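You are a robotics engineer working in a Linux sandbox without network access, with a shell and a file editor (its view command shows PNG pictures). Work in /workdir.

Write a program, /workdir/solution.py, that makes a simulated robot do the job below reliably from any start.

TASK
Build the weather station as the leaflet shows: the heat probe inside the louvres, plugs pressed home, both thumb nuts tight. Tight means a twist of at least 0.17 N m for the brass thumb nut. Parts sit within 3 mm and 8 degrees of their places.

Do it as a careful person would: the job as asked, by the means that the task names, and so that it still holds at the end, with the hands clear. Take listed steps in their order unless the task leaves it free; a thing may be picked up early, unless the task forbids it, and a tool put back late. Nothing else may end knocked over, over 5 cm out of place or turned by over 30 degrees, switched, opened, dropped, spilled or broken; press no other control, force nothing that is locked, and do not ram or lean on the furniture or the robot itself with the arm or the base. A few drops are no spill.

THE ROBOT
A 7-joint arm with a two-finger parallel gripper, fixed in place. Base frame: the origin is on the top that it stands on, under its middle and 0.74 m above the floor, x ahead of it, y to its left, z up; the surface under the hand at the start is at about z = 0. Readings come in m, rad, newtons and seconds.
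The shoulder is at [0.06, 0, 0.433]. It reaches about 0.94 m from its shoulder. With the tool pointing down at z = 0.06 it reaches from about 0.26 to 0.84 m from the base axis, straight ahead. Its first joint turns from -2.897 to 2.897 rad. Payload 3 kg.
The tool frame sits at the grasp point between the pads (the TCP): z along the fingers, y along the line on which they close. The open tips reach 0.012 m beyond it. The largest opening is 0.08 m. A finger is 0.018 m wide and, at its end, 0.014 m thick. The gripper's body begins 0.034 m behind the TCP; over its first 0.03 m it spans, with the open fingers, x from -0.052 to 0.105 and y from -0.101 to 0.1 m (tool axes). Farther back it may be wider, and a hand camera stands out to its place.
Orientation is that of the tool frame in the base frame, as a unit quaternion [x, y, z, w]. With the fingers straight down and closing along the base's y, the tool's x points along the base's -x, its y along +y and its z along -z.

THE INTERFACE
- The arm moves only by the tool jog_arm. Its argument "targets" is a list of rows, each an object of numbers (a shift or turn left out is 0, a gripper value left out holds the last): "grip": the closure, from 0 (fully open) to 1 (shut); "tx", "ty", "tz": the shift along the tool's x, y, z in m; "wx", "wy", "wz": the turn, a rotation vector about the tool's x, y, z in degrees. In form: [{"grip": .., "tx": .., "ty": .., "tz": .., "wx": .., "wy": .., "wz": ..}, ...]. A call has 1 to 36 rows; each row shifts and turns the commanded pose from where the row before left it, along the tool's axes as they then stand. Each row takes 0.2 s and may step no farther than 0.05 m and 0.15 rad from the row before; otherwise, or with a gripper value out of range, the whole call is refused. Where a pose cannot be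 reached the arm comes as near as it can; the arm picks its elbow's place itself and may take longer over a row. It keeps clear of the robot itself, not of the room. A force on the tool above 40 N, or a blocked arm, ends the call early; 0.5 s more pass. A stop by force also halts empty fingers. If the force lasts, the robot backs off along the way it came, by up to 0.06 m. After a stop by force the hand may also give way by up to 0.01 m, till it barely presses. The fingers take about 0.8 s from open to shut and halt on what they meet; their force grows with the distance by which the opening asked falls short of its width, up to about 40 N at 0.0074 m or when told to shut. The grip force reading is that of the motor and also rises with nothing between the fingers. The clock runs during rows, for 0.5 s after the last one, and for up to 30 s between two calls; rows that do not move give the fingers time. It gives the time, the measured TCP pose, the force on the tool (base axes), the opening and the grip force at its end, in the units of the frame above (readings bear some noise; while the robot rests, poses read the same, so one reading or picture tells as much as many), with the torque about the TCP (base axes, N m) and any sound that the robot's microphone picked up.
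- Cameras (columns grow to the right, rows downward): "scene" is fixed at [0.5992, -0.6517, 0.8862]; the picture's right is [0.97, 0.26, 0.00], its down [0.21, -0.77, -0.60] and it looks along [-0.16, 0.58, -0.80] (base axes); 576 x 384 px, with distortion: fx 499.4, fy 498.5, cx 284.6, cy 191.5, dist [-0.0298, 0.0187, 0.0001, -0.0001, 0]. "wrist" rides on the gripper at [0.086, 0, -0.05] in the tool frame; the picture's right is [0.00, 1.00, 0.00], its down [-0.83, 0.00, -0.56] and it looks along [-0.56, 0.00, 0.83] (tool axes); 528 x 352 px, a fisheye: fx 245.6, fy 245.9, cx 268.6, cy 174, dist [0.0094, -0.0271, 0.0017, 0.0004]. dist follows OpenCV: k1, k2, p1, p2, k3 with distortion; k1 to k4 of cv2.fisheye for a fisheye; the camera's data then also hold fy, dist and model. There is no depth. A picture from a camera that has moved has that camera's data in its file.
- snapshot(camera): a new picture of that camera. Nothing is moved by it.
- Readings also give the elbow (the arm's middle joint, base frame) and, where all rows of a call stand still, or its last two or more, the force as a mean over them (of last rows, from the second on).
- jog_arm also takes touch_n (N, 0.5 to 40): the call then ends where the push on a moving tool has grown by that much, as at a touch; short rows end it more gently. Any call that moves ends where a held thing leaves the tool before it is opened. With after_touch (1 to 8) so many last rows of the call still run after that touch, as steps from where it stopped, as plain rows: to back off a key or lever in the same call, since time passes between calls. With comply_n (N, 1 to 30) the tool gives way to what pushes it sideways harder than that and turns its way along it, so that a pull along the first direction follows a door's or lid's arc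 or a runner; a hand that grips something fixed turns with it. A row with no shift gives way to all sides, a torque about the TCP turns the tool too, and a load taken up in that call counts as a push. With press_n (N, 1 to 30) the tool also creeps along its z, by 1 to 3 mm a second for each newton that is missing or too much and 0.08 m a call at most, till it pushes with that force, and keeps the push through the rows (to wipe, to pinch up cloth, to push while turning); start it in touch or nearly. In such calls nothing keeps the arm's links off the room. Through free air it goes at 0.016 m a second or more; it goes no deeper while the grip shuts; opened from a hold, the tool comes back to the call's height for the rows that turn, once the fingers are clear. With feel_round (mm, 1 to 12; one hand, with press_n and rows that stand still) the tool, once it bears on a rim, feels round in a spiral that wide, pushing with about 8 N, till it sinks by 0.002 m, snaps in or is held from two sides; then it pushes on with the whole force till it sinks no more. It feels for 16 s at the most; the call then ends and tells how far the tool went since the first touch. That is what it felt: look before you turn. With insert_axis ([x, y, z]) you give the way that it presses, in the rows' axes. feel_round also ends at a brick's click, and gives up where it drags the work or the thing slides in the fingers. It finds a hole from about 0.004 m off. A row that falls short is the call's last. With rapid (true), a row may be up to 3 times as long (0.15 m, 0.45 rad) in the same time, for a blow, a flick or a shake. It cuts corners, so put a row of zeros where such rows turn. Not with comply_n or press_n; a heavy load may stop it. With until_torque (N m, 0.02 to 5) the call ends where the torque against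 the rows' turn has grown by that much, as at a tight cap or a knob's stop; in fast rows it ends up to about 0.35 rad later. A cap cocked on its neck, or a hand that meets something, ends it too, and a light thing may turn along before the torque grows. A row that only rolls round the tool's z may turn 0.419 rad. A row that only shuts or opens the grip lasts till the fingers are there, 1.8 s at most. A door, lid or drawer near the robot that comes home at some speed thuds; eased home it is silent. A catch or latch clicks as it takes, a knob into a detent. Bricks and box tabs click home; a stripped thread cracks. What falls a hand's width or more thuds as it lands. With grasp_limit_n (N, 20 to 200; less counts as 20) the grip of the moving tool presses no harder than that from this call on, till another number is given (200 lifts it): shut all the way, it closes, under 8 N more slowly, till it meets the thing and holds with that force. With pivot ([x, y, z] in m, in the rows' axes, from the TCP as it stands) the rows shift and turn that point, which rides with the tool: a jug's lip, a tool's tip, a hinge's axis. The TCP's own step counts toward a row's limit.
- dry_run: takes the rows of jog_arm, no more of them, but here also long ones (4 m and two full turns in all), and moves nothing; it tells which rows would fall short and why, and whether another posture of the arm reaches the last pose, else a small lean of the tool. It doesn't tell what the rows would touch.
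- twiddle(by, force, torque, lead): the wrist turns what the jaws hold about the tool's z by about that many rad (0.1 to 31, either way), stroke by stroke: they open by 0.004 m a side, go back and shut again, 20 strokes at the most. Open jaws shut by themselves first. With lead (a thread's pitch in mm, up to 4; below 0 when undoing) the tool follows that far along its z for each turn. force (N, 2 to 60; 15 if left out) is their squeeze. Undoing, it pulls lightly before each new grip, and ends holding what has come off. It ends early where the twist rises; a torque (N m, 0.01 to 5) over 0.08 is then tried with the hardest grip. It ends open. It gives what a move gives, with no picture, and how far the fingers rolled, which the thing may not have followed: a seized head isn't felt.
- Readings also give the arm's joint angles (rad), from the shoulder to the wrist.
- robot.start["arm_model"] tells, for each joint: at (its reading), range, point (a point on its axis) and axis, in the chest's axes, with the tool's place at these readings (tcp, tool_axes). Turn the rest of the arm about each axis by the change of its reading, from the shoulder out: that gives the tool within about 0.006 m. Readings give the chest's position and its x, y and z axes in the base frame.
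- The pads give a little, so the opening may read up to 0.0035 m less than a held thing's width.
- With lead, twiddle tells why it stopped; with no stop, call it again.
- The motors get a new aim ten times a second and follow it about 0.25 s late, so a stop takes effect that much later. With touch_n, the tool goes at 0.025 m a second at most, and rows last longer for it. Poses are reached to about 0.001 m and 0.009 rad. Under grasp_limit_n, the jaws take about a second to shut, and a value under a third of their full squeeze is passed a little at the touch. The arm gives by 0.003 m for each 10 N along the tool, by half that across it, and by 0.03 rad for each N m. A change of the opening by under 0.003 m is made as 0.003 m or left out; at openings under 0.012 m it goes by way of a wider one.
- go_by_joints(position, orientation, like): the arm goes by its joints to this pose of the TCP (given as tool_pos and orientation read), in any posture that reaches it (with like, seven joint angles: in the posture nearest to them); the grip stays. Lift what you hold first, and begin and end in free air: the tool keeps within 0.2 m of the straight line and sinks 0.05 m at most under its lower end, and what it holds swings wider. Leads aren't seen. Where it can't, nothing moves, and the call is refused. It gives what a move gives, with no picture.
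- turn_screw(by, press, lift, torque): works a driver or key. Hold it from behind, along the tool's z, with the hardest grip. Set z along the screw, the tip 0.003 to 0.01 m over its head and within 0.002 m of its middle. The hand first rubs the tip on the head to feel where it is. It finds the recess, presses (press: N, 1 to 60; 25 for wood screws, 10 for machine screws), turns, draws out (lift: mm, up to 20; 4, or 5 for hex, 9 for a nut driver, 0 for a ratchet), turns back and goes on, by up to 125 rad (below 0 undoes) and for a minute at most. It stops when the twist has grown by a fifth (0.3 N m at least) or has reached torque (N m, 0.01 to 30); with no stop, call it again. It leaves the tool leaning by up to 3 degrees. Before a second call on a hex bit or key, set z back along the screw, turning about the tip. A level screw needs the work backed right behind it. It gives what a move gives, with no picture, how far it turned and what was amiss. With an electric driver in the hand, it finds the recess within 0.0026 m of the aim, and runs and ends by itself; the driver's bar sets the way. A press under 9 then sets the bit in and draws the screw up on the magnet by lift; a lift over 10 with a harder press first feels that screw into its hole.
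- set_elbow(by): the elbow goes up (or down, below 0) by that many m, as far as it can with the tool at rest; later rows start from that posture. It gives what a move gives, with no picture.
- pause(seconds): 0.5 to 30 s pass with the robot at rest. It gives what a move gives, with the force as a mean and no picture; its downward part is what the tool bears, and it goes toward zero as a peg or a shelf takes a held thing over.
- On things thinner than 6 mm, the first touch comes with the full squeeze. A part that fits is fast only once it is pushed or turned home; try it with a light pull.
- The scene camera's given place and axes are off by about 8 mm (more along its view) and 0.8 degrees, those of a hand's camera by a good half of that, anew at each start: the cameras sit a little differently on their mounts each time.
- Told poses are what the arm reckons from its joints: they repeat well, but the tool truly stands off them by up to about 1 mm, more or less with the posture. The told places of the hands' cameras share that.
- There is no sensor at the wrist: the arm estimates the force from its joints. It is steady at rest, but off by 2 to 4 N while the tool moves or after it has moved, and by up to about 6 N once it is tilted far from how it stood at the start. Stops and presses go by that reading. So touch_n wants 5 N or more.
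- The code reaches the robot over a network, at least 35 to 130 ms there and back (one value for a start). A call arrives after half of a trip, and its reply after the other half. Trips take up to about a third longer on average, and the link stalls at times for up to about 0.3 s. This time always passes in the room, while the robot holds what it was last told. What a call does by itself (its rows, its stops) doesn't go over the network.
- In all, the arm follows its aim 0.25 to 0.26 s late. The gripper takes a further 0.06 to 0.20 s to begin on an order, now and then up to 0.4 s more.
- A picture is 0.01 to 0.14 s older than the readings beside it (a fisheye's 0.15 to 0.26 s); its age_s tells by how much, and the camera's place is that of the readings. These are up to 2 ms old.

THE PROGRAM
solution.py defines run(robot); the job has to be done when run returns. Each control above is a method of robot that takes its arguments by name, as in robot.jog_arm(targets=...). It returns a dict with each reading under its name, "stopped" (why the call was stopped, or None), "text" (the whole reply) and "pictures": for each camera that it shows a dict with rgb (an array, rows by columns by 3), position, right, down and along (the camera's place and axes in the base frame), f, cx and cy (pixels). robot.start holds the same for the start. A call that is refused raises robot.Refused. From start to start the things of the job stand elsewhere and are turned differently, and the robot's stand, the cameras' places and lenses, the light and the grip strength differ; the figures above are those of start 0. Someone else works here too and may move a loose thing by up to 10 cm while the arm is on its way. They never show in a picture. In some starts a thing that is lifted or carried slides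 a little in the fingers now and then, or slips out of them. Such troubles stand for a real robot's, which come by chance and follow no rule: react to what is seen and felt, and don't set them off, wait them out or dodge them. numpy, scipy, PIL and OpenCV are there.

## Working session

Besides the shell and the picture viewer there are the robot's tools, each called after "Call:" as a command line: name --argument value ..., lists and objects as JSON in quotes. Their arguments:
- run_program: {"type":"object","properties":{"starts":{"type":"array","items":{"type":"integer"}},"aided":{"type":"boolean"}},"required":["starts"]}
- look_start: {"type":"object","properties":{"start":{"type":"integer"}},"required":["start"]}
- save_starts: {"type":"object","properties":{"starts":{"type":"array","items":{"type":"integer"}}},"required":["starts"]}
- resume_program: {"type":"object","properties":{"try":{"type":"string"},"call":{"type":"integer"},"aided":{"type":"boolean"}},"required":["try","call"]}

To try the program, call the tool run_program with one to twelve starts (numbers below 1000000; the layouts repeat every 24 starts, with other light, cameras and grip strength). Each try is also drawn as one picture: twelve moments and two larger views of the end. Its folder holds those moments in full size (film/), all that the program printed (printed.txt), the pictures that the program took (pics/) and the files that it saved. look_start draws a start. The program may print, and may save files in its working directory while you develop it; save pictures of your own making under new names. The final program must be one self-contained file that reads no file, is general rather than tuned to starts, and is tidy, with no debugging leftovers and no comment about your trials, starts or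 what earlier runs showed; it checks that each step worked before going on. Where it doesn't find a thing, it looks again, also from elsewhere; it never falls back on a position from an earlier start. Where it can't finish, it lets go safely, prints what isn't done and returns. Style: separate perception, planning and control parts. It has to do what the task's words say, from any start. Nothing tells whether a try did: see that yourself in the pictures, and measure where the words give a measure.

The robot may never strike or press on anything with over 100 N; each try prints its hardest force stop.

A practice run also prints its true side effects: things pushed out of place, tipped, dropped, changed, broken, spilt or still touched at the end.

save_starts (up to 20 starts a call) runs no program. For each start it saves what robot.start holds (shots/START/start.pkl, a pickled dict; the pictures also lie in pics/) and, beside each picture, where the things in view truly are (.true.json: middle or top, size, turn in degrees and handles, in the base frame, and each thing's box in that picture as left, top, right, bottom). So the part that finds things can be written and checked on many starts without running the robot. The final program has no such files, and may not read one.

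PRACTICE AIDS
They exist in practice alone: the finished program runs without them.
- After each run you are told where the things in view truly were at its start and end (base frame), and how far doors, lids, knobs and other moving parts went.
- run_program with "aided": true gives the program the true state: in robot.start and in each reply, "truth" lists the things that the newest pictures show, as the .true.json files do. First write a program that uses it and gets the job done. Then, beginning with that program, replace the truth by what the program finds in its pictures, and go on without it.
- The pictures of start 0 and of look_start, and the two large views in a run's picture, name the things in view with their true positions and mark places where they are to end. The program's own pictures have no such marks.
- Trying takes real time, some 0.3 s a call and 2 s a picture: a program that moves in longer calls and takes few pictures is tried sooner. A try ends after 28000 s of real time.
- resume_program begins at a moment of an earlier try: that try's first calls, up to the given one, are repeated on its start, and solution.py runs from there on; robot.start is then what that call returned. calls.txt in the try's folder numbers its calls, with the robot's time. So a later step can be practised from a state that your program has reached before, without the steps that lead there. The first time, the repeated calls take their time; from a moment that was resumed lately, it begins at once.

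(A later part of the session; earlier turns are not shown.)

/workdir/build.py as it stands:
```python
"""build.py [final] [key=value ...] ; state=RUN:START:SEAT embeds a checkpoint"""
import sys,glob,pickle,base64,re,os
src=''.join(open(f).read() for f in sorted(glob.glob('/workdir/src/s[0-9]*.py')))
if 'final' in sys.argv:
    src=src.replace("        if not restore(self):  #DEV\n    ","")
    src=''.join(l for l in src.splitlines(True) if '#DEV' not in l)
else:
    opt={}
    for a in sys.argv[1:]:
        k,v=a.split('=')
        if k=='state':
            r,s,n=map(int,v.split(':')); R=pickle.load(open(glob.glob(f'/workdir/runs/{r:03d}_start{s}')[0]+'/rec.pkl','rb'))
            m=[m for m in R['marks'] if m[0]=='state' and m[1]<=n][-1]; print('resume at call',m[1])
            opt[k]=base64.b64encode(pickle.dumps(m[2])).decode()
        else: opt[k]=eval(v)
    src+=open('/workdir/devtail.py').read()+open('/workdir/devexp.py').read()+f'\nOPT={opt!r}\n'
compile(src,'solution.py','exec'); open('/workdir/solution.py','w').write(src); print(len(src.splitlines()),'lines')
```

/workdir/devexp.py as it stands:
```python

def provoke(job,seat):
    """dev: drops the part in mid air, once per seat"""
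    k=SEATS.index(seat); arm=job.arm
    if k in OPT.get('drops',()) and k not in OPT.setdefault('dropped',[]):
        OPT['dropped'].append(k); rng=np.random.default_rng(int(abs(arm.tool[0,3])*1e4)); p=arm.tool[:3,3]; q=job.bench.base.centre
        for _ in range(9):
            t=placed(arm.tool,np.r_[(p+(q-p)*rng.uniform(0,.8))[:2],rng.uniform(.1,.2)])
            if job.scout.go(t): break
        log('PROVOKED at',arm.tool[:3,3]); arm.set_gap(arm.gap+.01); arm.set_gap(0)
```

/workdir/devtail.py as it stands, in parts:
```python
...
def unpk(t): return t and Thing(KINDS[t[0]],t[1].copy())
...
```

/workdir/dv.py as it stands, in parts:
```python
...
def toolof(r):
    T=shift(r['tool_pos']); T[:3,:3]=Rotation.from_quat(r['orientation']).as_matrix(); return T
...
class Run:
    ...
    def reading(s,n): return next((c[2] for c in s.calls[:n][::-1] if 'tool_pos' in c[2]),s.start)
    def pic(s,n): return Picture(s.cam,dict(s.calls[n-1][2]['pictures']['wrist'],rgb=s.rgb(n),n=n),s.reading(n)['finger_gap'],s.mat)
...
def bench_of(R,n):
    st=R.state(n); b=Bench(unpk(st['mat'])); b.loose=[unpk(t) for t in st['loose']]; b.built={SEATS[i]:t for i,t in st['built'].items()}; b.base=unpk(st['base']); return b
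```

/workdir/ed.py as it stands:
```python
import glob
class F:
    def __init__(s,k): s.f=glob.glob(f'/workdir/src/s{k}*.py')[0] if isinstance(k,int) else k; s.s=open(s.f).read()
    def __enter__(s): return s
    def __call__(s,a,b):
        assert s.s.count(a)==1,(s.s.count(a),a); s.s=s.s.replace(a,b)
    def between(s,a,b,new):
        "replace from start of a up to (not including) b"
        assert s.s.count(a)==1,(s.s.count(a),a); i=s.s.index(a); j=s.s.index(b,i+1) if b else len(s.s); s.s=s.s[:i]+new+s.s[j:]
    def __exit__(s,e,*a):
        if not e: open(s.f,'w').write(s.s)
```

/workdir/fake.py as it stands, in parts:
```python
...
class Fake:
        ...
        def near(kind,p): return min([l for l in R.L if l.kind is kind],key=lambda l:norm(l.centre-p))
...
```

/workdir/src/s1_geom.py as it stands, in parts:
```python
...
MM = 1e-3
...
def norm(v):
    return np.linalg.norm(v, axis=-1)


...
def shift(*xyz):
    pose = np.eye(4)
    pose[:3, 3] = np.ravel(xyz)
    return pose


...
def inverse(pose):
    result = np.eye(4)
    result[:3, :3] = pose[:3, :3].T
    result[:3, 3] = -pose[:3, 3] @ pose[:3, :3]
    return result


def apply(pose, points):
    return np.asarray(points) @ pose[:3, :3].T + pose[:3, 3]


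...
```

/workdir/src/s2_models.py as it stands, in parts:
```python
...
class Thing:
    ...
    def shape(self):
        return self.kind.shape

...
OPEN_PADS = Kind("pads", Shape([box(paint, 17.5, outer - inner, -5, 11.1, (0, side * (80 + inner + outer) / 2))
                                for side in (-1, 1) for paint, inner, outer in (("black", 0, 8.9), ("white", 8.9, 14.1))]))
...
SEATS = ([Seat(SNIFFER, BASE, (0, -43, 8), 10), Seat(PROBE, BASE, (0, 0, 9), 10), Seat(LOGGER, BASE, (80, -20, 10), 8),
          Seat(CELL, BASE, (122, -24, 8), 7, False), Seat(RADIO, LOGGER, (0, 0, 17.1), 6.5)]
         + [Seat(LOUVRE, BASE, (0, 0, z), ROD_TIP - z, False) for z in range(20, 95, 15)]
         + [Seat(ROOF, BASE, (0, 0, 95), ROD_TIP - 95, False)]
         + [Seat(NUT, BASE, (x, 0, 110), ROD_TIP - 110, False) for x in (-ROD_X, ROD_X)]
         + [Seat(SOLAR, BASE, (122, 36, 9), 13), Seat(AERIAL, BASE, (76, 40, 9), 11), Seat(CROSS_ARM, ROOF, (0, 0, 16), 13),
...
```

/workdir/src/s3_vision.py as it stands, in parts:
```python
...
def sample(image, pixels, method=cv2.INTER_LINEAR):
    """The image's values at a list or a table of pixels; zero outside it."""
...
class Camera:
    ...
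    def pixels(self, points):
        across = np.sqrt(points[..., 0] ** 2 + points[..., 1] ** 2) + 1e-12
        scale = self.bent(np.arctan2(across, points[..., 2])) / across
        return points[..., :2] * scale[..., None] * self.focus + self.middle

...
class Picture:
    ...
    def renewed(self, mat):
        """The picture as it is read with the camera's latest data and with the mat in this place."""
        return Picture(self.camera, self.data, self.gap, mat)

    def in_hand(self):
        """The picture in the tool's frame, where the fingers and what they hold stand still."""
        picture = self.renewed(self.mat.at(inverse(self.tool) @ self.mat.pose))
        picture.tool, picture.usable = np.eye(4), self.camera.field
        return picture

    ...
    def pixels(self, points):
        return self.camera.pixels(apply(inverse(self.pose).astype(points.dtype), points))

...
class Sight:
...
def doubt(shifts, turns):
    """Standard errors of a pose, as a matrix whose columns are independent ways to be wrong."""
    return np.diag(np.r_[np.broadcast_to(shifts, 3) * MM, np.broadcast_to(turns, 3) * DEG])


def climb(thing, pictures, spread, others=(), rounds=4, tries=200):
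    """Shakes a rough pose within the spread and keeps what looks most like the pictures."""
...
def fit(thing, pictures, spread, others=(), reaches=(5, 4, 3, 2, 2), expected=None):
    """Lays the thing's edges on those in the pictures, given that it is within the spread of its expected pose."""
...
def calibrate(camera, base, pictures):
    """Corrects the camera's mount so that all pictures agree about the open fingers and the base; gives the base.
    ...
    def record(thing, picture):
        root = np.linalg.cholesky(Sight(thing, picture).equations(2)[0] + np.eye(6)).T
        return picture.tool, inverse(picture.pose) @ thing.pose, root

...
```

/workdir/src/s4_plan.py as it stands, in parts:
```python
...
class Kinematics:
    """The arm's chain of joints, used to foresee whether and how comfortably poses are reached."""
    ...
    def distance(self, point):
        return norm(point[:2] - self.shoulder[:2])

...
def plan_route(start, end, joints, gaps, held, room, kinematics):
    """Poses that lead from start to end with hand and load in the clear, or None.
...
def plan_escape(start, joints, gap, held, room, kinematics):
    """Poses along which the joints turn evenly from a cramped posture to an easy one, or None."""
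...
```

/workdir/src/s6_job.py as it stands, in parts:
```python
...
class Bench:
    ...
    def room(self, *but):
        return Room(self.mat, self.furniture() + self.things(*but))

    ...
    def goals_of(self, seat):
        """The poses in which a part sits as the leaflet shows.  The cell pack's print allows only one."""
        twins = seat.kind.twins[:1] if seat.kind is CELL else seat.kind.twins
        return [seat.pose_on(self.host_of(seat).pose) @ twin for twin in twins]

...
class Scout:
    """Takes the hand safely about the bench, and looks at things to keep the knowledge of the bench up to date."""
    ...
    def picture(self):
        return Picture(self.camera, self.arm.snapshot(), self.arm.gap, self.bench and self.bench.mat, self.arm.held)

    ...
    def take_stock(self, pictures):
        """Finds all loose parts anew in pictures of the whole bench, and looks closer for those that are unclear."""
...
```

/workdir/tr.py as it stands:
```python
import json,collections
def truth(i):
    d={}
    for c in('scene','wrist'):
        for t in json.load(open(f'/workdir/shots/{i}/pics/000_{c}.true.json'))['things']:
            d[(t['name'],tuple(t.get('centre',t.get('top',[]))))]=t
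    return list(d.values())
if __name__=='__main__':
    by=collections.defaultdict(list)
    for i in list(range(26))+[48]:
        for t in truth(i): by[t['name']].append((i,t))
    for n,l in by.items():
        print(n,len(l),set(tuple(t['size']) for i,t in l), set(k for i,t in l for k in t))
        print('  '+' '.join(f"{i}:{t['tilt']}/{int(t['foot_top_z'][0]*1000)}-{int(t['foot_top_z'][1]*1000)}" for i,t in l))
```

```bash
cd /workdir && cat > t62.py <<'E'
from dv import *
import tracemalloc,dv,resource
R=Run(19,113); b=bench_of(R,320); kin=Kinematics(R.start); r=R.reading(323); T=toolof(r); q=np.array(r['joint angles'])
held=unpk([m for m in R.shows if m[2]=='held'][-1][3])
b.loose.remove(min(b.loose,key=lambda t:norm(t.centre-T[:3,3]))); room=b.room()
end=shift(0,0,.12)@b.goals_of(SEATS[8])[0]@inverse(held.pose)
print('route',plan_route(T,end,q,(.0554,.0554),held,room,kin) is not None,'escape',plan_escape(T,q,.0554,held,room,kin) is not None)
b=bench_of(R,26); P=[R.pic(n) for n in R.shots if 3<n<=25]
print('rss',resource.getrusage(0).ru_maxrss//1024)
tracemalloc.start(); peaks={}
def wrapf(cls,name):
    f=getattr(cls,name); 
    def g(*a,**k):
        c0=tracemalloc.get_traced_memory()[0]; tracemalloc.reset_peak(); r=f(*a,**k); p=tracemalloc.get_traced_memory()[1]
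        peaks[name]=max(peaks.get(name,(0,0)),((p-c0)>>20,c0>>20)); return r
    setattr(cls,name,g)
for c,n in ((Shape,'hides'),(Sight,'edge_likeness'),(Sight,'paint_likeness'),(Ballot,'__init__'),(Ballot,'guesses'),(Ballot,'strike_out'),(Shape,'distance')): wrapf(c,n)
calibrate(R.cam,b.base,P); print(peaks,tracemalloc.get_traced_memory()[0]>>20,resource.getrusage(0).ru_maxrss//1024)
class A: camera=R.cam; kinematics=None
s=Scout(A); s.bench=b; s.hunt=lambda *a:print('hunt')
P=[p.renewed(b.mat) for p in P]; s.take_stock(P);print(peaks,tracemalloc.get_traced_memory()[0]>>20,resource.getrusage(0).ru_maxrss//1024)
print({k:(v.dtype,v.nbytes//1000) for k,v in P[0].__dict__.items() if hasattr(v,'nbytes')})
E
python t62.py; sed -n '/^class Ballot/,/def strike_out/p' src/s3_vision.py; grep -n "rgb" devtail.py | cut -c1-220
```

```text
route True escape False
rss 115
{'hides': (30, 161), 'edge_likeness': (17, 161), 'distance': (0, 8), 'paint_likeness': (11, 166)} 80 321
print [0.42 0.15 0.15 0.45]
find 0.66 radio module 0.66 
find 0.50 radio module 0.66 
{'hides': (30, 242), 'edge_likeness': (17, 161), 'distance': (54, 186), 'paint_likeness': (11, 166), '__init__': (270, 3), 'strike_out': (59, 180), 'guesses': (12, 193)} 142 443
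{'rgb': (dtype('uint8'), 557), 'tool': (dtype('float64'), 0), 'usable': (dtype('float32'), 743), 'sharp': (dtype('float32'), 2230), 'tones': (dtype('float32'), 2230), 'ground_match': (dtype('float32'), 743), 'grain': (dtype('float32'), 0), 'edge_map': (dtype('float32'), 1486), 'soft_edge_map': (dtype('float32'), 1486)}
class Ballot:
    """Pools what pictures say about each small cell of the space over a piece of the table.

    A cell keeps its paint or its edge only if the pictures agree about it, which they do on real
    surfaces.  Stencils of a part that are slid through the cells then tell where it may lie.
    """
    CELL = np.array([3, 3, 7]) * MM
    CHANNELS = [paint for paint in PAINTS if paint not in ("mat", "table")] + ["edge along", "edge aslant"]

    def __init__(self, pictures, frame, half_size, lifts=1, floor=0):
        self.pictures, self.lifts = pictures, lifts
        self.frame = frame @ shift(-half_size[0], -half_size[1], MAT_TOP)
        self.counts = np.r_[np.int32(2 * np.asarray(half_size) / self.CELL[:2]), 9 + lifts]
        indices = np.indices(self.counts).reshape(3, self.counts[0], -1).transpose(1, 2, 0)
        self.cells = np.float32(apply(self.frame, indices * self.CELL))
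        on_mat = apply(np.float32(inverse(pictures[0].mat.pose)), self.cells)
        self.cells[..., 2] += on_mat[..., 2] - heights_over_ground(on_mat, 0) - MAT_TOP + floor
        self.votes = np.zeros((len(self.CHANNELS),) + self.cells.shape[:2], np.float32)
        self.votes[:-2], total = -0.1, 0.1
        for picture in pictures:
            pixels = picture.pixels(self.cells)
            weight = np.minimum(0.25 / norm(self.cells - np.float32(picture.pose[:3, 3])), 1.3) ** 3
            for votes, paint in zip(self.votes, self.CHANNELS[:-2]):
                votes += weight * sample(picture.paint_map(paint), pixels)
            edges = sample(picture.soft_edge_map, pixels)
            x, y = (way.reshape(pixels.shape) for way in np.gradient(pixels.reshape(*self.counts, 2), axis=(0, 1)))
            for votes, (way, cross) in zip(self.votes[-2:], ((x, y), (x + y, x - y))):
                votes += weight * np.einsum("ijk,ijk->ij", edges, doubled(way) - doubled(cross)) / 2
            total = total + weight * sample(picture.usable, pixels)
        self.votes /= total

    def strike_out(self, thing):
14:            k=dict(r); k['pictures']={c:{a:b for a,b in p.items() if a!='rgb'} for c,p in r.get('pictures',{}).items()}
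```

```bash
cd /workdir && python - <<'E'
from ed import F
with F(3) as r:
    r('''    from_hand, pads = [picture.in_hand() for picture in pictures], Thing(OPEN_PADS, np.eye(4))
    pads = fit(climb(pads, from_hand, doubt(5, 0.3), rounds=6, tries=400), from_hand, doubt(5, 0.6))
    _, pads_seen, pads_root = record(pads, from_hand[0])
''','''    pads = find_pads([picture.in_hand() for picture in pictures])
    _, pads_seen, pads_root = record(pads, pictures[0].in_hand())
''')
    r('''def calibrate(''','''def find_pads(pictures):
    """The open fingers' pads where pictures in the tool's frame show them."""
    return fit(climb(Thing(OPEN_PADS, np.eye(4)), pictures, doubt(5, 0.3), rounds=6, tries=400), pictures, doubt(5, 0.6))


def calibrate(''')
    r('''            total = total + weight * sample(picture.usable, pixels)
''','''            total = total + weight * sample(picture.usable, pixels)
            picture.drop_tones()
''')
    r('''    def paint_map(self''','''    def drop_tones(self):
        """Frees the memory of the maps that the paint maps are made from."""
        for name in ("tones", "ground_match"):
            vars(self).pop(name, None)

    def paint_map(self''')
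E
cat > t63.py <<'E'
from dv import *
import resource
for s in map(int,sys.argv[2:]):
    R=Run(int(sys.argv[1]),s); n0=R.states[0][1]; b=bench_of(R,n0); P=[R.pic(n) for n in R.shots if n<=27][2:13]; old=list(b.loose)
    class A: camera=R.cam; kinematics=None
    sc=Scout(A); sc.bench=b; sc.hunt=lambda k,p:print('hunt',k.name); t0=time.process_time(); sc.take_stock(P)
    print(s,len(b.loose),round(time.process_time()-t0),resource.getrusage(0).ru_maxrss//1024,[(t.kind.name,t.centre) for t in b.loose if not any(o.kind is t.kind and norm(o.centre-t.centre)<.004 for o in old)])
E
python build.py; (timeout 560 python t63.py 19 121 101 115 105 100 > /tmp/t63.txt 2>&1 &) ; timeout 300 python fake.py 2 quick=12 stop=14 2>&1 | tail -32 | cut -c1-60 | tr '\n' '|'; timeout 200 python t63.py 18 17; sleep 100; grep -v print /tmp/t63.txt
```

```text
2587 lines
27 31s nut 0.86 [-0. 0. 5.] |43 83s base 0.78 [-0. 0. 0. 0. 0. -0.]|43 83s nut 0.86 [-0. 0. 1.5] |51 101s base 0.78 [0. -0. -0. 0. 0. 0.]|51 101s nut 0.86 [-0. 0.1 0.8] |56 107s  st 0.00@-42|60 113s  st 0.00@-42|64 119s  st 0.00@-42|68 124s  st 0.00@0!|72 127s  st 0.00@42!|76 129s  st 0.00@42!|81 137s base 0.78 [-0. 0. 0. -0. -0. 0.]|81 137s nut 0.85 [-0. 0.1 -0.] |81 137s ===== 13 solar panel real 51 cpu 50|81 137s plan 29|85 145s take cost 1.29 w 52 open 64 lean 30 pitch 30 at [0. |85 145s seen 1.37 0.83 [-0. -0. -0.1 0.1 0.1 0.1] |88 148s seen 1.41 0.87 [-0. 0. 0.1 -0.1 0.1 -0.1] |89 148s shut 51.33|91 150s held [0.8 0.76 0.76] [-0.1 -0.1 0.1 0.2 0.2 0.3]|96 161s held [0.8 0.75 0.75] [-0.2 0. 0.1 0. -0.1 0.1]|96 161s base 0.80 [0. 0. -0. 0. 0. 0.]|98 163s held [0.82 0.77 0.77] [-0.1 -0. 0. 0. -0. 0.1]|98 163s base 0.80 [0. -0. 0. -0. -0. 0.]|102 166s poke [-0. 0. 8.] 0.00|102 166s poke [-0. 0. 8.] 0.00|103 168s poke [-0. -0.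 -0.27] 0.00|104 169s  s -0.3/9|105 169s  ~ ['heard: snap']|105 169s  s -0.3/13|109 172s ===== 14 stub aerial real 66 cpu 65|109 172s END real 66 cpu 65|print [0.42 0.15 0.15 0.45]
find 0.66 radio module 0.63 
find 0.50 radio module 0.63 
17 18 92 420 [('cup wheel', array([ 0.78, -0.09,  0.01]))]
```

```bash
cd /workdir && sed -n '/def strike_out/,/^def heights_over/p' src/s3_vision.py; sed -n '/    def distance/,+7p' src/s1_geom.py | head -30; sleep 60; grep -v print /tmp/t63.txt
```

```text
    def strike_out(self, thing):
        """Takes back the votes that a known thing accounts for."""
        rows, columns = np.nonzero(norm(self.cells - np.float32(thing.centre)) < thing.shape.radius + 4 * MM)
        inside = thing.shape.distance(apply(inverse(thing.pose), self.cells[rows, columns])) < 4 * MM
        self.votes[:-2, rows[inside], columns[inside]] = -0.6
        self.votes[-2:, rows[inside], columns[inside]] = 0

    @classmethod
    @lru_cache(maxsize=100)
    def stencils(cls, kind, group, number):
        """For each heading of a part that rests in this way: its pose, and cells, channels and weights to look at."""
        shape, lying = kind.shape, kind.rests[group][number]
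        foot = apply(lying, shape.corners)[:, 2].min() + 2 * MM
        lying = shift(-apply(lying, shape.centre) * [1, 1, 0] - Z * foot) @ lying
        eye = apply(inverse(lying), [0.01, 0.02, 50])
        skin, paints, facing = shape.patches_seen(eye, 160, least=-0.1)
        marks, spans, _ = shape.marks_seen(eye)
        lengths = np.cumsum(norm(spans @ lying[:2, :3].T))
        chosen = np.searchsorted(lengths, np.linspace(0, lengths[-1], 70, endpoint=False))
        names, which, counts = np.unique(paints, return_inverse=True, return_counts=True)
        channels = np.r_[np.array([cls.CHANNELS.index(name) for name in names])[which],
                         len(cls.CHANNELS) - np.repeat([2, 1], len(chosen))]
        colourful = norm(tones_of([PAINTS[name][:3] for name in names])[:, 1:]) > 0.2
        shares = ((1 + 2 * colourful) / np.sqrt(counts))[which] * (0.4 + facing)
        sweep = 2 * np.pi / (kind.symmetry if abs(lying[2, 2]) > 0.999 else 1)
        stencils = []
        for heading in np.linspace(0, sweep, int(sweep * shape.radius / (4 * MM)) + 1, endpoint=False):
            pose = turn(Z * heading) @ lying
            cells = np.int32(np.round(apply(pose, np.vstack([skin, marks[chosen], marks[chosen]])) / cls.CELL))
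            ways = doubled(spans[chosen] @ pose[:2, :3].T).T.ravel()
            weights = np.float32(np.r_[0.6 * shares / shares.sum(), 2 * ways / len(chosen)])
            stencils.append((pose, cells, channels, weights))
        return stencils

    def offsets(self, cells, channels):
        across, along, layers = self.counts
        return ((channels * across + cells[:, 0]) * along + cells[:, 1]) * layers + np.clip(cells[:, 2], 0, 9)

    def tally(self, spots, offsets, weights):
        return np.concatenate([self.votes.take(spots[first:first + 2000, None] + offsets, mode="clip") @ weights
                               for first in range(0, len(spots), 2000)])

    def guesses(self, kind, group, count):
        """The likeliest poses of a part of this kind that rests in one of these ways, unlike each other."""
        rim = int(0.8 * kind.shape.radius / self.CELL[0])
        spots = np.arange(self.counts.prod()).reshape(self.counts)[rim:-rim, rim:-rim, :self.lifts].ravel()
        rests = [self.stencils(kind, group, number) for number in range(len(kind.rests[group]))]

        def best_of(spots, scores, quota):
            """The order of the scores, with no more than the quota from any one patch of the table."""
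            row, column, _ = np.unravel_index(spots, self.counts)
            patches = row // 16 * 1000 + column // 16
            order = np.lexsort((-scores, patches))
            order = order[np.arange(len(order)) - np.searchsorted(patches[order], patches[order]) < quota]
            return order[np.argsort(-scores[order])]

        def likeliest(spots, stencils, keep):
            _, cells, channels, weights = map(np.concatenate, zip(*stencils))
            few = np.random.default_rng(0).permutation(len(cells))[:300]
            scores = self.tally(spots, self.offsets(cells[few], channels[few]), weights[few])
            return spots[best_of(spots, scores, keep // 20)[:keep]]

        if not rests:
            return []
        spots, entries, guesses = likeliest(spots, sum(rests, []), 4000), [], []
        for stencils in rests:
            likely = likeliest(spots, stencils, 1200)
            for pose, cells, channels, weights in stencils:
                scores = self.tally(likely, self.offsets(cells, channels), weights)
                entries += [(scores[k], likely[k], pose) for k in best_of(likely, scores, 2)[:8]]
        scores, spots, poses = map(np.array, zip(*entries))
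        for k in best_of(spots, scores, 12)[:150]:
            pose = placed(self.frame, self.cells.reshape(-1, 3)[spots[k]]) @ poses[k]
            rivals = [guess for guess in guesses if norm(guess.centre - apply(pose, kind.shape.centre)) < 50 * MM]
            if len(rivals) < 3 and all(rival.off(pose) > 9 * MM + 0.1 * kind.shape.radius for rival in rivals):
                guesses.append(Thing(kind, pose))
                if len(guesses) == count:
                    break
        return guesses


def heights_over_ground(points, overhang):
    def distance(self, points):
        """About how far the points are outside the body; below zero inside it."""
        return (points @ self.normals.T - self.offsets).max(-1)

    def cuts(self, eye, rays, lengths):
        """Which rays from the eye run into the body within their lengths."""
        rate = rays @ self.normals.T
        rate[np.abs(rate) < 1e-9] = 1e-9
    def distance(self, points):
        return np.min([solid.distance(points) for solid in self.solids], 0)

    def hides(self, eye, points, slack=0.7 * MM):
        """Which points the shape hides from the eye; all in the shape's own frame."""
        lengths = norm(points - eye)
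        rays = (points - eye) / lengths[:, None]
        hidden = np.zeros(len(points), bool)
```

```bash
cd /workdir && cat /tmp/t63.txt 2>/dev/null | tail -60; ps aux | grep python | head; wc -l src/*.py; free -m
```

```text
agent     8345  0.0  0.0   7696  3212 ?        S    22:40   0:00 timeout 560 python t63.py 19 121 101 115 105 100
agent     8400  0.0  0.0   4320  2680 ?        S    22:46   0:00 grep python
   286 src/s1_geom.py
   305 src/s2_models.py
   707 src/s3_vision.py
   421 src/s4_plan.py
   184 src/s5_control.py
   602 src/s6_job.py
  2505 total
               total        used        free      shared  buff/cache   available
Mem:            3984         679        3149          13         390        3305
Swap:              0           0           0
```

```bash
cd /workdir && cat t63.py; cat build.py
```

```text
from dv import *
import resource
for s in map(int,sys.argv[2:]):
    R=Run(int(sys.argv[1]),s); n0=R.states[0][1]; b=bench_of(R,n0); P=[R.pic(n) for n in R.shots if n<=27][2:13]; old=list(b.loose)
    class A: camera=R.cam; kinematics=None
    sc=Scout(A); sc.bench=b; sc.hunt=lambda k,p:print('hunt',k.name); t0=time.process_time(); sc.take_stock(P)
    print(s,len(b.loose),round(time.process_time()-t0),resource.getrusage(0).ru_maxrss//1024,[(t.kind.name,t.centre) for t in b.loose if not any(o.kind is t.kind and norm(o.centre-t.centre)<.004 for o in old)])
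"""build.py [final] [key=value ...] ; state=RUN:START:SEAT embeds a checkpoint"""
import sys,glob,pickle,base64,re,os
src=''.join(open(f).read() for f in sorted(glob.glob('/workdir/src/s[0-9]*.py')))
if 'final' in sys.argv:
    src=src.replace("        if not restore(self):  #DEV\n    ","")
    src=''.join(l for l in src.splitlines(True) if '#DEV' not in l)
else:
    opt={}
    for a in sys.argv[1:]:
        k,v=a.split('=')
        if k=='state':
            r,s,n=map(int,v.split(':')); R=pickle.load(open(glob.glob(f'/workdir/runs/{r:03d}_start{s}')[0]+'/rec.pkl','rb'))
            m=[m for m in R['marks'] if m[0]=='state' and m[1]<=n][-1]; print('resume at call',m[1])
            opt[k]=base64.b64encode(pickle.dumps(m[2])).decode()
        else: opt[k]=eval(v)
    src+=open('/workdir/devtail.py').read()+open('/workdir/devexp.py').read()+f'\nOPT={opt!r}\n'
compile(src,'solution.py','exec'); open('/workdir/solution.py','w').write(src); print(len(src.splitlines()),'lines')
```

```bash
cd /workdir && grep -n "^class \|^def \|    def " src/s3_vision.py; sed -n '/^class Ballot/,/^class Scout/p' src/s3_vision.py | head -130; sed -n '/def distance/,/^    def [a-z]/p' src/s2_models.py
```

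```text
20:def tones_of(rgb):
29:def paint_match(tones, paint):
40:def blurred(image, sigma):
44:def sample(image, pixels, method=cv2.INTER_LINEAR):
53:def doubled(directions):
59:class Camera:
62:    def __init__(self, data, tool):
71:    def told_pose(data):
77:    def bent(self, angles):
81:    def pixels(self, points):
87:    def rays(self):
94:    def field(self):
99:class Picture:
102:    def __init__(self, camera, data, gap, mat=None, held=None):
108:    def renewed(self, mat):
112:    def in_hand(self):
119:    def pose(self):
122:    def pixels(self, points):
125:    def covered(self, shape, pose):
132:    def usable(self):
139:    def sharp(self):
143:    def grain(self):
148:    def edge_map(self):
157:    def soft_edge_map(self):
160:    def grounds(self):
170:    def tones(self):
187:    def ground_match(self):
191:    def drop_tones(self):
196:    def paint_map(self, paint):
206:def balance_colours(picture):
219:def find_mat(pictures):
241:class Sight:
244:    def __init__(self, thing, picture, others=()):
253:    def unhidden(self, columns):
262:    def marks(self):
266:    def patches(self):
269:    def pixels(self, poses, points):
274:    def length(self):
280:    def edge_likeness(self, poses, soft=False):
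288:    def paint_likeness(self, poses):
294:    def edge_misses(self, reach):
321:    def equations(self, reach):
330:def sights_of(thing, pictures, others=()):
335:def likeness(thing, pictures, others=()):
343:def doubt(shifts, turns):
348:def climb(thing, pictures, spread, others=(), rounds=4, tries=200):
365:def fit(thing, pictures, spread, others=(), reaches=(5, 4, 3, 2, 2), expected=None):
378:def find_base(mat, pictures):
387:def find_pads(pictures):
392:def calibrate(camera, base, pictures):
398:    def record(thing, picture):
402:    def residuals(values):
425:def in_view(thing, picture):
430:class Ballot:
439:    def __init__(self, pictures, frame, half_size, lifts=1, floor=0):
462:    def strike_out(self, thing):
471:    def stencils(cls, kind, group, number):
496:    def offsets(self, cells, channels):
500:    def tally(self, spots, offsets, weights):
504:    def guesses(self, kind, group, count):
510:        def best_of(spots, scores, quota):
518:        def likeliest(spots, stencils, keep):
543:def heights_over_ground(points, overhang):
549:def height_over_ground(thing, mat):
553:def overlap(thing, others):
560:def nearest_pictures(thing, pictures, count=4):
565:def merit(thing, pictures, others):
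578:def slack(thing, settled=False):
585:def sharpen(thing, pictures, others, settled=False):
592:def refine(thing, pictures, others):
604:def read_post(panel, pictures, others):
606:    def evidence(thing):
619:def read_print(cell, pictures):
624:    def contrast(pose):
635:def measure_held(held, pictures, gap):
651:def measure_host(host, pictures, others):
658:def measure_nut(seated, pictures, others):
667:def follow_station(station, pictures, others, roam):
680:def find(kind, ballot, others, groups=("upright", "stable", "leaning")):
class Ballot:
    """Pools what pictures say about each small cell of the space over a piece of the table.

    A cell keeps its paint or its edge only if the pictures agree about it, which they do on real
    surfaces.  Stencils of a part that are slid through the cells then tell where it may lie.
    """
    CELL = np.array([3, 3, 7]) * MM
    CHANNELS = [paint for paint in PAINTS if paint not in ("mat", "table")] + ["edge along", "edge aslant"]

    def __init__(self, pictures, frame, half_size, lifts=1, floor=0):
        self.pictures, self.lifts = pictures, lifts
        self.frame = frame @ shift(-half_size[0], -half_size[1], MAT_TOP)
        self.counts = np.r_[np.int32(2 * np.asarray(half_size) / self.CELL[:2]), 9 + lifts]
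        indices = np.indices(self.counts).reshape(3, self.counts[0], -1).transpose(1, 2, 0)
        self.cells = np.float32(apply(self.frame, indices * self.CELL))
        on_mat = apply(np.float32(inverse(pictures[0].mat.pose)), self.cells)
        self.cells[..., 2] += on_mat[..., 2] - heights_over_ground(on_mat, 0) - MAT_TOP + floor
        self.votes = np.zeros((len(self.CHANNELS),) + self.cells.shape[:2], np.float32)
        self.votes[:-2], total = -0.1, 0.1
        for picture in pictures:
            pixels = picture.pixels(self.cells)
            weight = np.minimum(0.25 / norm(self.cells - np.float32(picture.pose[:3, 3])), 1.3) ** 3
            for votes, paint in zip(self.votes, self.CHANNELS[:-2]):
                votes += weight * sample(picture.paint_map(paint), pixels)
            edges = sample(picture.soft_edge_map, pixels)
            x, y = (way.reshape(pixels.shape) for way in np.gradient(pixels.reshape(*self.counts, 2), axis=(0, 1)))
            for votes, (way, cross) in zip(self.votes[-2:], ((x, y), (x + y, x - y))):
                votes += weight * np.einsum("ijk,ijk->ij", edges, doubled(way) - doubled(cross)) / 2
            total = total + weight * sample(picture.usable, pixels)
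            picture.drop_tones()
        self.votes /= total

    def strike_out(self, thing):
        """Takes back the votes that a known thing accounts for."""
        rows, columns = np.nonzero(norm(self.cells - np.float32(thing.centre)) < thing.shape.radius + 4 * MM)
        inside = thing.shape.distance(apply(inverse(thing.pose), self.cells[rows, columns])) < 4 * MM
        self.votes[:-2, rows[inside], columns[inside]] = -0.6
        self.votes[-2:, rows[inside], columns[inside]] = 0

    @classmethod
    @lru_cache(maxsize=100)
    def stencils(cls, kind, group, number):
        """For each heading of a part that rests in this way: its pose, and cells, channels and weights to look at."""
        shape, lying = kind.shape, kind.rests[group][number]
        foot = apply(lying, shape.corners)[:, 2].min() + 2 * MM
        lying = shift(-apply(lying, shape.centre) * [1, 1, 0] - Z * foot) @ lying
        eye = apply(inverse(lying), [0.01, 0.02, 50])
        skin, paints, facing = shape.patches_seen(eye, 160, least=-0.1)
        marks, spans, _ = shape.marks_seen(eye)
        lengths = np.cumsum(norm(spans @ lying[:2, :3].T))
        chosen = np.searchsorted(lengths, np.linspace(0, lengths[-1], 70, endpoint=False))
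        names, which, counts = np.unique(paints, return_inverse=True, return_counts=True)
        channels = np.r_[np.array([cls.CHANNELS.index(name) for name in names])[which],
                         len(cls.CHANNELS) - np.repeat([2, 1], len(chosen))]
        colourful = norm(tones_of([PAINTS[name][:3] for name in names])[:, 1:]) > 0.2
        shares = ((1 + 2 * colourful) / np.sqrt(counts))[which] * (0.4 + facing)
        sweep = 2 * np.pi / (kind.symmetry if abs(lying[2, 2]) > 0.999 else 1)
        stencils = []
        for heading in np.linspace(0, sweep, int(sweep * shape.radius / (4 * MM)) + 1, endpoint=False):
            pose = turn(Z * heading) @ lying
            cells = np.int32(np.round(apply(pose, np.vstack([skin, marks[chosen], marks[chosen]])) / cls.CELL))
            ways = doubled(spans[chosen] @ pose[:2, :3].T).T.ravel()
            weights = np.float32(np.r_[0.6 * shares / shares.sum(), 2 * ways / len(chosen)])
            stencils.append((pose, cells, channels, weights))
        return stencils

    def offsets(self, cells, channels):
        across, along, layers = self.counts
        return ((channels * across + cells[:, 0]) * along + cells[:, 1]) * layers + np.clip(cells[:, 2], 0, 9)

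    def tally(self, spots, offsets, weights):
        return np.concatenate([self.votes.take(spots[first:first + 2000, None] + offsets, mode="clip") @ weights
                               for first in range(0, len(spots), 2000)])

    def guesses(self, kind, group, count):
        """The likeliest poses of a part of this kind that rests in one of these ways, unlike each other."""
        rim = int(0.8 * kind.shape.radius / self.CELL[0])
        spots = np.arange(self.counts.prod()).reshape(self.counts)[rim:-rim, rim:-rim, :self.lifts].ravel()
        rests = [self.stencils(kind, group, number) for number in range(len(kind.rests[group]))]

        def best_of(spots, scores, quota):
            """The order of the scores, with no more than the quota from any one patch of the table."""
            row, column, _ = np.unravel_index(spots, self.counts)
            patches = row // 16 * 1000 + column // 16
            order = np.lexsort((-scores, patches))
            order = order[np.arange(len(order)) - np.searchsorted(patches[order], patches[order]) < quota]
            return order[np.argsort(-scores[order])]

        def likeliest(spots, stencils, keep):
            _, cells, channels, weights = map(np.concatenate, zip(*stencils))
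            few = np.random.default_rng(0).permutation(len(cells))[:300]
            scores = self.tally(spots, self.offsets(cells[few], channels[few]), weights[few])
            return spots[best_of(spots, scores, keep // 20)[:keep]]

        if not rests:
            return []
        spots, entries, guesses = likeliest(spots, sum(rests, []), 4000), [], []
        for stencils in rests:
            likely = likeliest(spots, stencils, 1200)
            for pose, cells, channels, weights in stencils:
                scores = self.tally(likely, self.offsets(cells, channels), weights)
                entries += [(scores[k], likely[k], pose) for k in best_of(likely, scores, 2)[:8]]
        scores, spots, poses = map(np.array, zip(*entries))
        for k in best_of(spots, scores, 12)[:150]:
            pose = placed(self.frame, self.cells.reshape(-1, 3)[spots[k]]) @ poses[k]
            rivals = [guess for guess in guesses if norm(guess.centre - apply(pose, kind.shape.centre)) < 50 * MM]
            if len(rivals) < 3 and all(rival.off(pose) > 9 * MM + 0.1 * kind.shape.radius for rival in rivals):
                guesses.append(Thing(kind, pose))
                if len(guesses) == count:
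                    break
        return guesses


def heights_over_ground(points, overhang):
    """For points in the mat's frame, with the mat taken to be so much larger."""
    x, y = np.abs(points[..., 0]), np.abs(points[..., 1])
    return points[..., 2] - MAT_TOP * (np.maximum(x - MAT_SIZE[0] / 2, y - MAT_SIZE[1] / 2) < overhang)


def height_over_ground(thing, mat):
    return heights_over_ground(apply(inverse(mat.pose) @ thing.pose, thing.shape.corners), -2 * MM).min()


def overlap(thing, others):
    """The share of a thing's skin that would lie in or on other things."""
    points = apply(thing.pose, thing.shape.cloud)
    return sum(np.mean(other.shape.distance(apply(inverse(other.pose), points)) < 0.5 * MM) for other in others
               if norm(other.centre - thing.centre) < other.shape.radius + thing.shape.radius)
```

```bash
cd /workdir && grep -n "def distance" -A8 src/s1_geom.py; sed -n 77,96p src/s3_vision.py; sed -n 44,57p src/s3_vision.py; sed -n 119,124p src/s3_vision.py; cat /tmp/t63.txt
```

```text
169:    def distance(self, points):
170-        """About how far the points are outside the body; below zero inside it."""
171-        return (points @ self.normals.T - self.offsets).max(-1)
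172-
173-    def cuts(self, eye, rays, lengths):
174-        """Which rays from the eye run into the body within their lengths."""
175-        rate = rays @ self.normals.T
176-        rate[np.abs(rate) < 1e-9] = 1e-9
177-        reach = (self.offsets - self.normals @ eye) / rate
--
247:    def distance(self, points):
248-        return np.min([solid.distance(points) for solid in self.solids], 0)
249-
250-    def hides(self, eye, points, slack=0.7 * MM):
251-        """Which points the shape hides from the eye; all in the shape's own frame."""
252-        lengths = norm(points - eye)
253-        rays = (points - eye) / lengths[:, None]
254-        hidden = np.zeros(len(points), bool)
255-
    def bent(self, angles):
        slopes = angles if self.fisheye else np.tan(np.minimum(angles, 1.2))
        return slopes * (1 + slopes ** 2 * np.polyval(self.bends, np.minimum(slopes ** 2, 2)))

    def pixels(self, points):
        across = np.sqrt(points[..., 0] ** 2 + points[..., 1] ** 2) + 1e-12
        scale = self.bent(np.arctan2(across, points[..., 2])) / across
        return points[..., :2] * scale[..., None] * self.focus + self.middle

    @cached_property
    def rays(self):
        flat = (np.stack(np.meshgrid(*map(np.arange, self.size)), -1) - self.middle) / self.focus
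        table = np.linspace(0, 1.4, 500)
        angles = np.interp(norm(flat), self.bent(table), table)[..., None]
        return np.float32(np.concatenate([unit(flat) * np.sin(angles), np.cos(angles)], -1))

    @cached_property
    def field(self):
        """1 where the lens draws a fair picture, 0 elsewhere."""
        return np.float32(cv2.erode(np.uint8(self.rays[..., 2] > np.cos(1.04)), np.ones((7, 7)), borderValue=0))
def sample(image, pixels, method=cv2.INTER_LINEAR):
    """The image's values at a list or a table of pixels; zero outside it."""
    pixels = np.asarray(pixels, np.float32)
    if not pixels.size:
        return np.zeros(pixels.shape[:-1] + image.shape[2:], image.dtype)
    values = cv2.remap(image, pixels.reshape(len(pixels), -1, 2), None, method)
    return values.reshape(pixels.shape[:-1] + image.shape[2:])


def doubled(directions):
    """Unit vectors at twice the angle, so that opposite directions become the same."""
    x, y = directions[..., 0], directions[..., 1]
    return np.stack([x * x - y * y, 2 * x * y], -1) / (x * x + y * y + 1e-20)[..., None]

    def pose(self):
        return self.tool @ self.camera.mount

    def pixels(self, points):
        return self.camera.pixels(apply(inverse(self.pose).astype(points.dtype), points))
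```

```bash
cd /workdir && pkill -f t63.py; sleep 1; cat /tmp/t63.txt; python - <<'E'
from ed import F
with F(3) as r:
    r("            pixels = picture.pixels(self.cells)\n","            pixels = np.array([picture.pixels(row) for row in self.cells], np.float32)\n")
    r.between("        rows, columns = np.nonzero(norm(self.cells - np.float32(thing.centre))","    @classmethod\n    @lru_cache(maxsize=100)","""        near = norm(self.cells - np.float32(thing.centre)) < thing.shape.radius + 4 * MM
        for row in np.flatnonzero(near.any(1)):
            inside = np.flatnonzero(near[row])
            inside = inside[thing.shape.distance(apply(inverse(thing.pose), self.cells[row, inside])) < 4 * MM]
            self.votes[:-2, row, inside] = -0.6
            self.votes[-2:, row, inside] = 0

""")
E
sed -n '/def strike_out/,/def stencils/p' src/s3_vision.py; python build.py; (timeout 280 python -u t63.py 19 121 > /tmp/a1.txt 2>&1 &) ; timeout 280 python -u t63.py 19 101; sleep 5; cat /tmp/a1.txt
```

```text
    def strike_out(self, thing):
        """Takes back the votes that a known thing accounts for."""
        near = norm(self.cells - np.float32(thing.centre)) < thing.shape.radius + 4 * MM
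        for row in np.flatnonzero(near.any(1)):
            inside = np.flatnonzero(near[row])
            inside = inside[thing.shape.distance(apply(inverse(thing.pose), self.cells[row, inside])) < 4 * MM]
            self.votes[:-2, row, inside] = -0.6
            self.votes[-2:, row, inside] = 0

    @classmethod
    @lru_cache(maxsize=100)
    def stencils(cls, kind, group, number):
2589 lines
print [0.31 0.15 0.15 0.28]
find 0.66 heat probe 0.69 
find 0.66 smoke sniffer 0.57 
find 0.66 radio module 0.57 
find 0.50 smoke sniffer 0.57 
find 0.50 radio module 0.57 
101 18 90 377 [('screen roof', array([0.42, 0.41, 0.02])), ('screen louvre', array([0.31, 0.23, 0.02]))]
find 0.66 screen louvre 0.62 
print [0.4 0.15 0.15 0.36]
find 0.66 heat probe 0.71 
find 0.66 radio module 0.69 
find 0.50 screen louvre 0.62 
121 18 90 373 [('screen roof', array([0.42, 0.41, 0.02])), ('screen louvre', array([0.2 , 0.21, 0.01]))]
```

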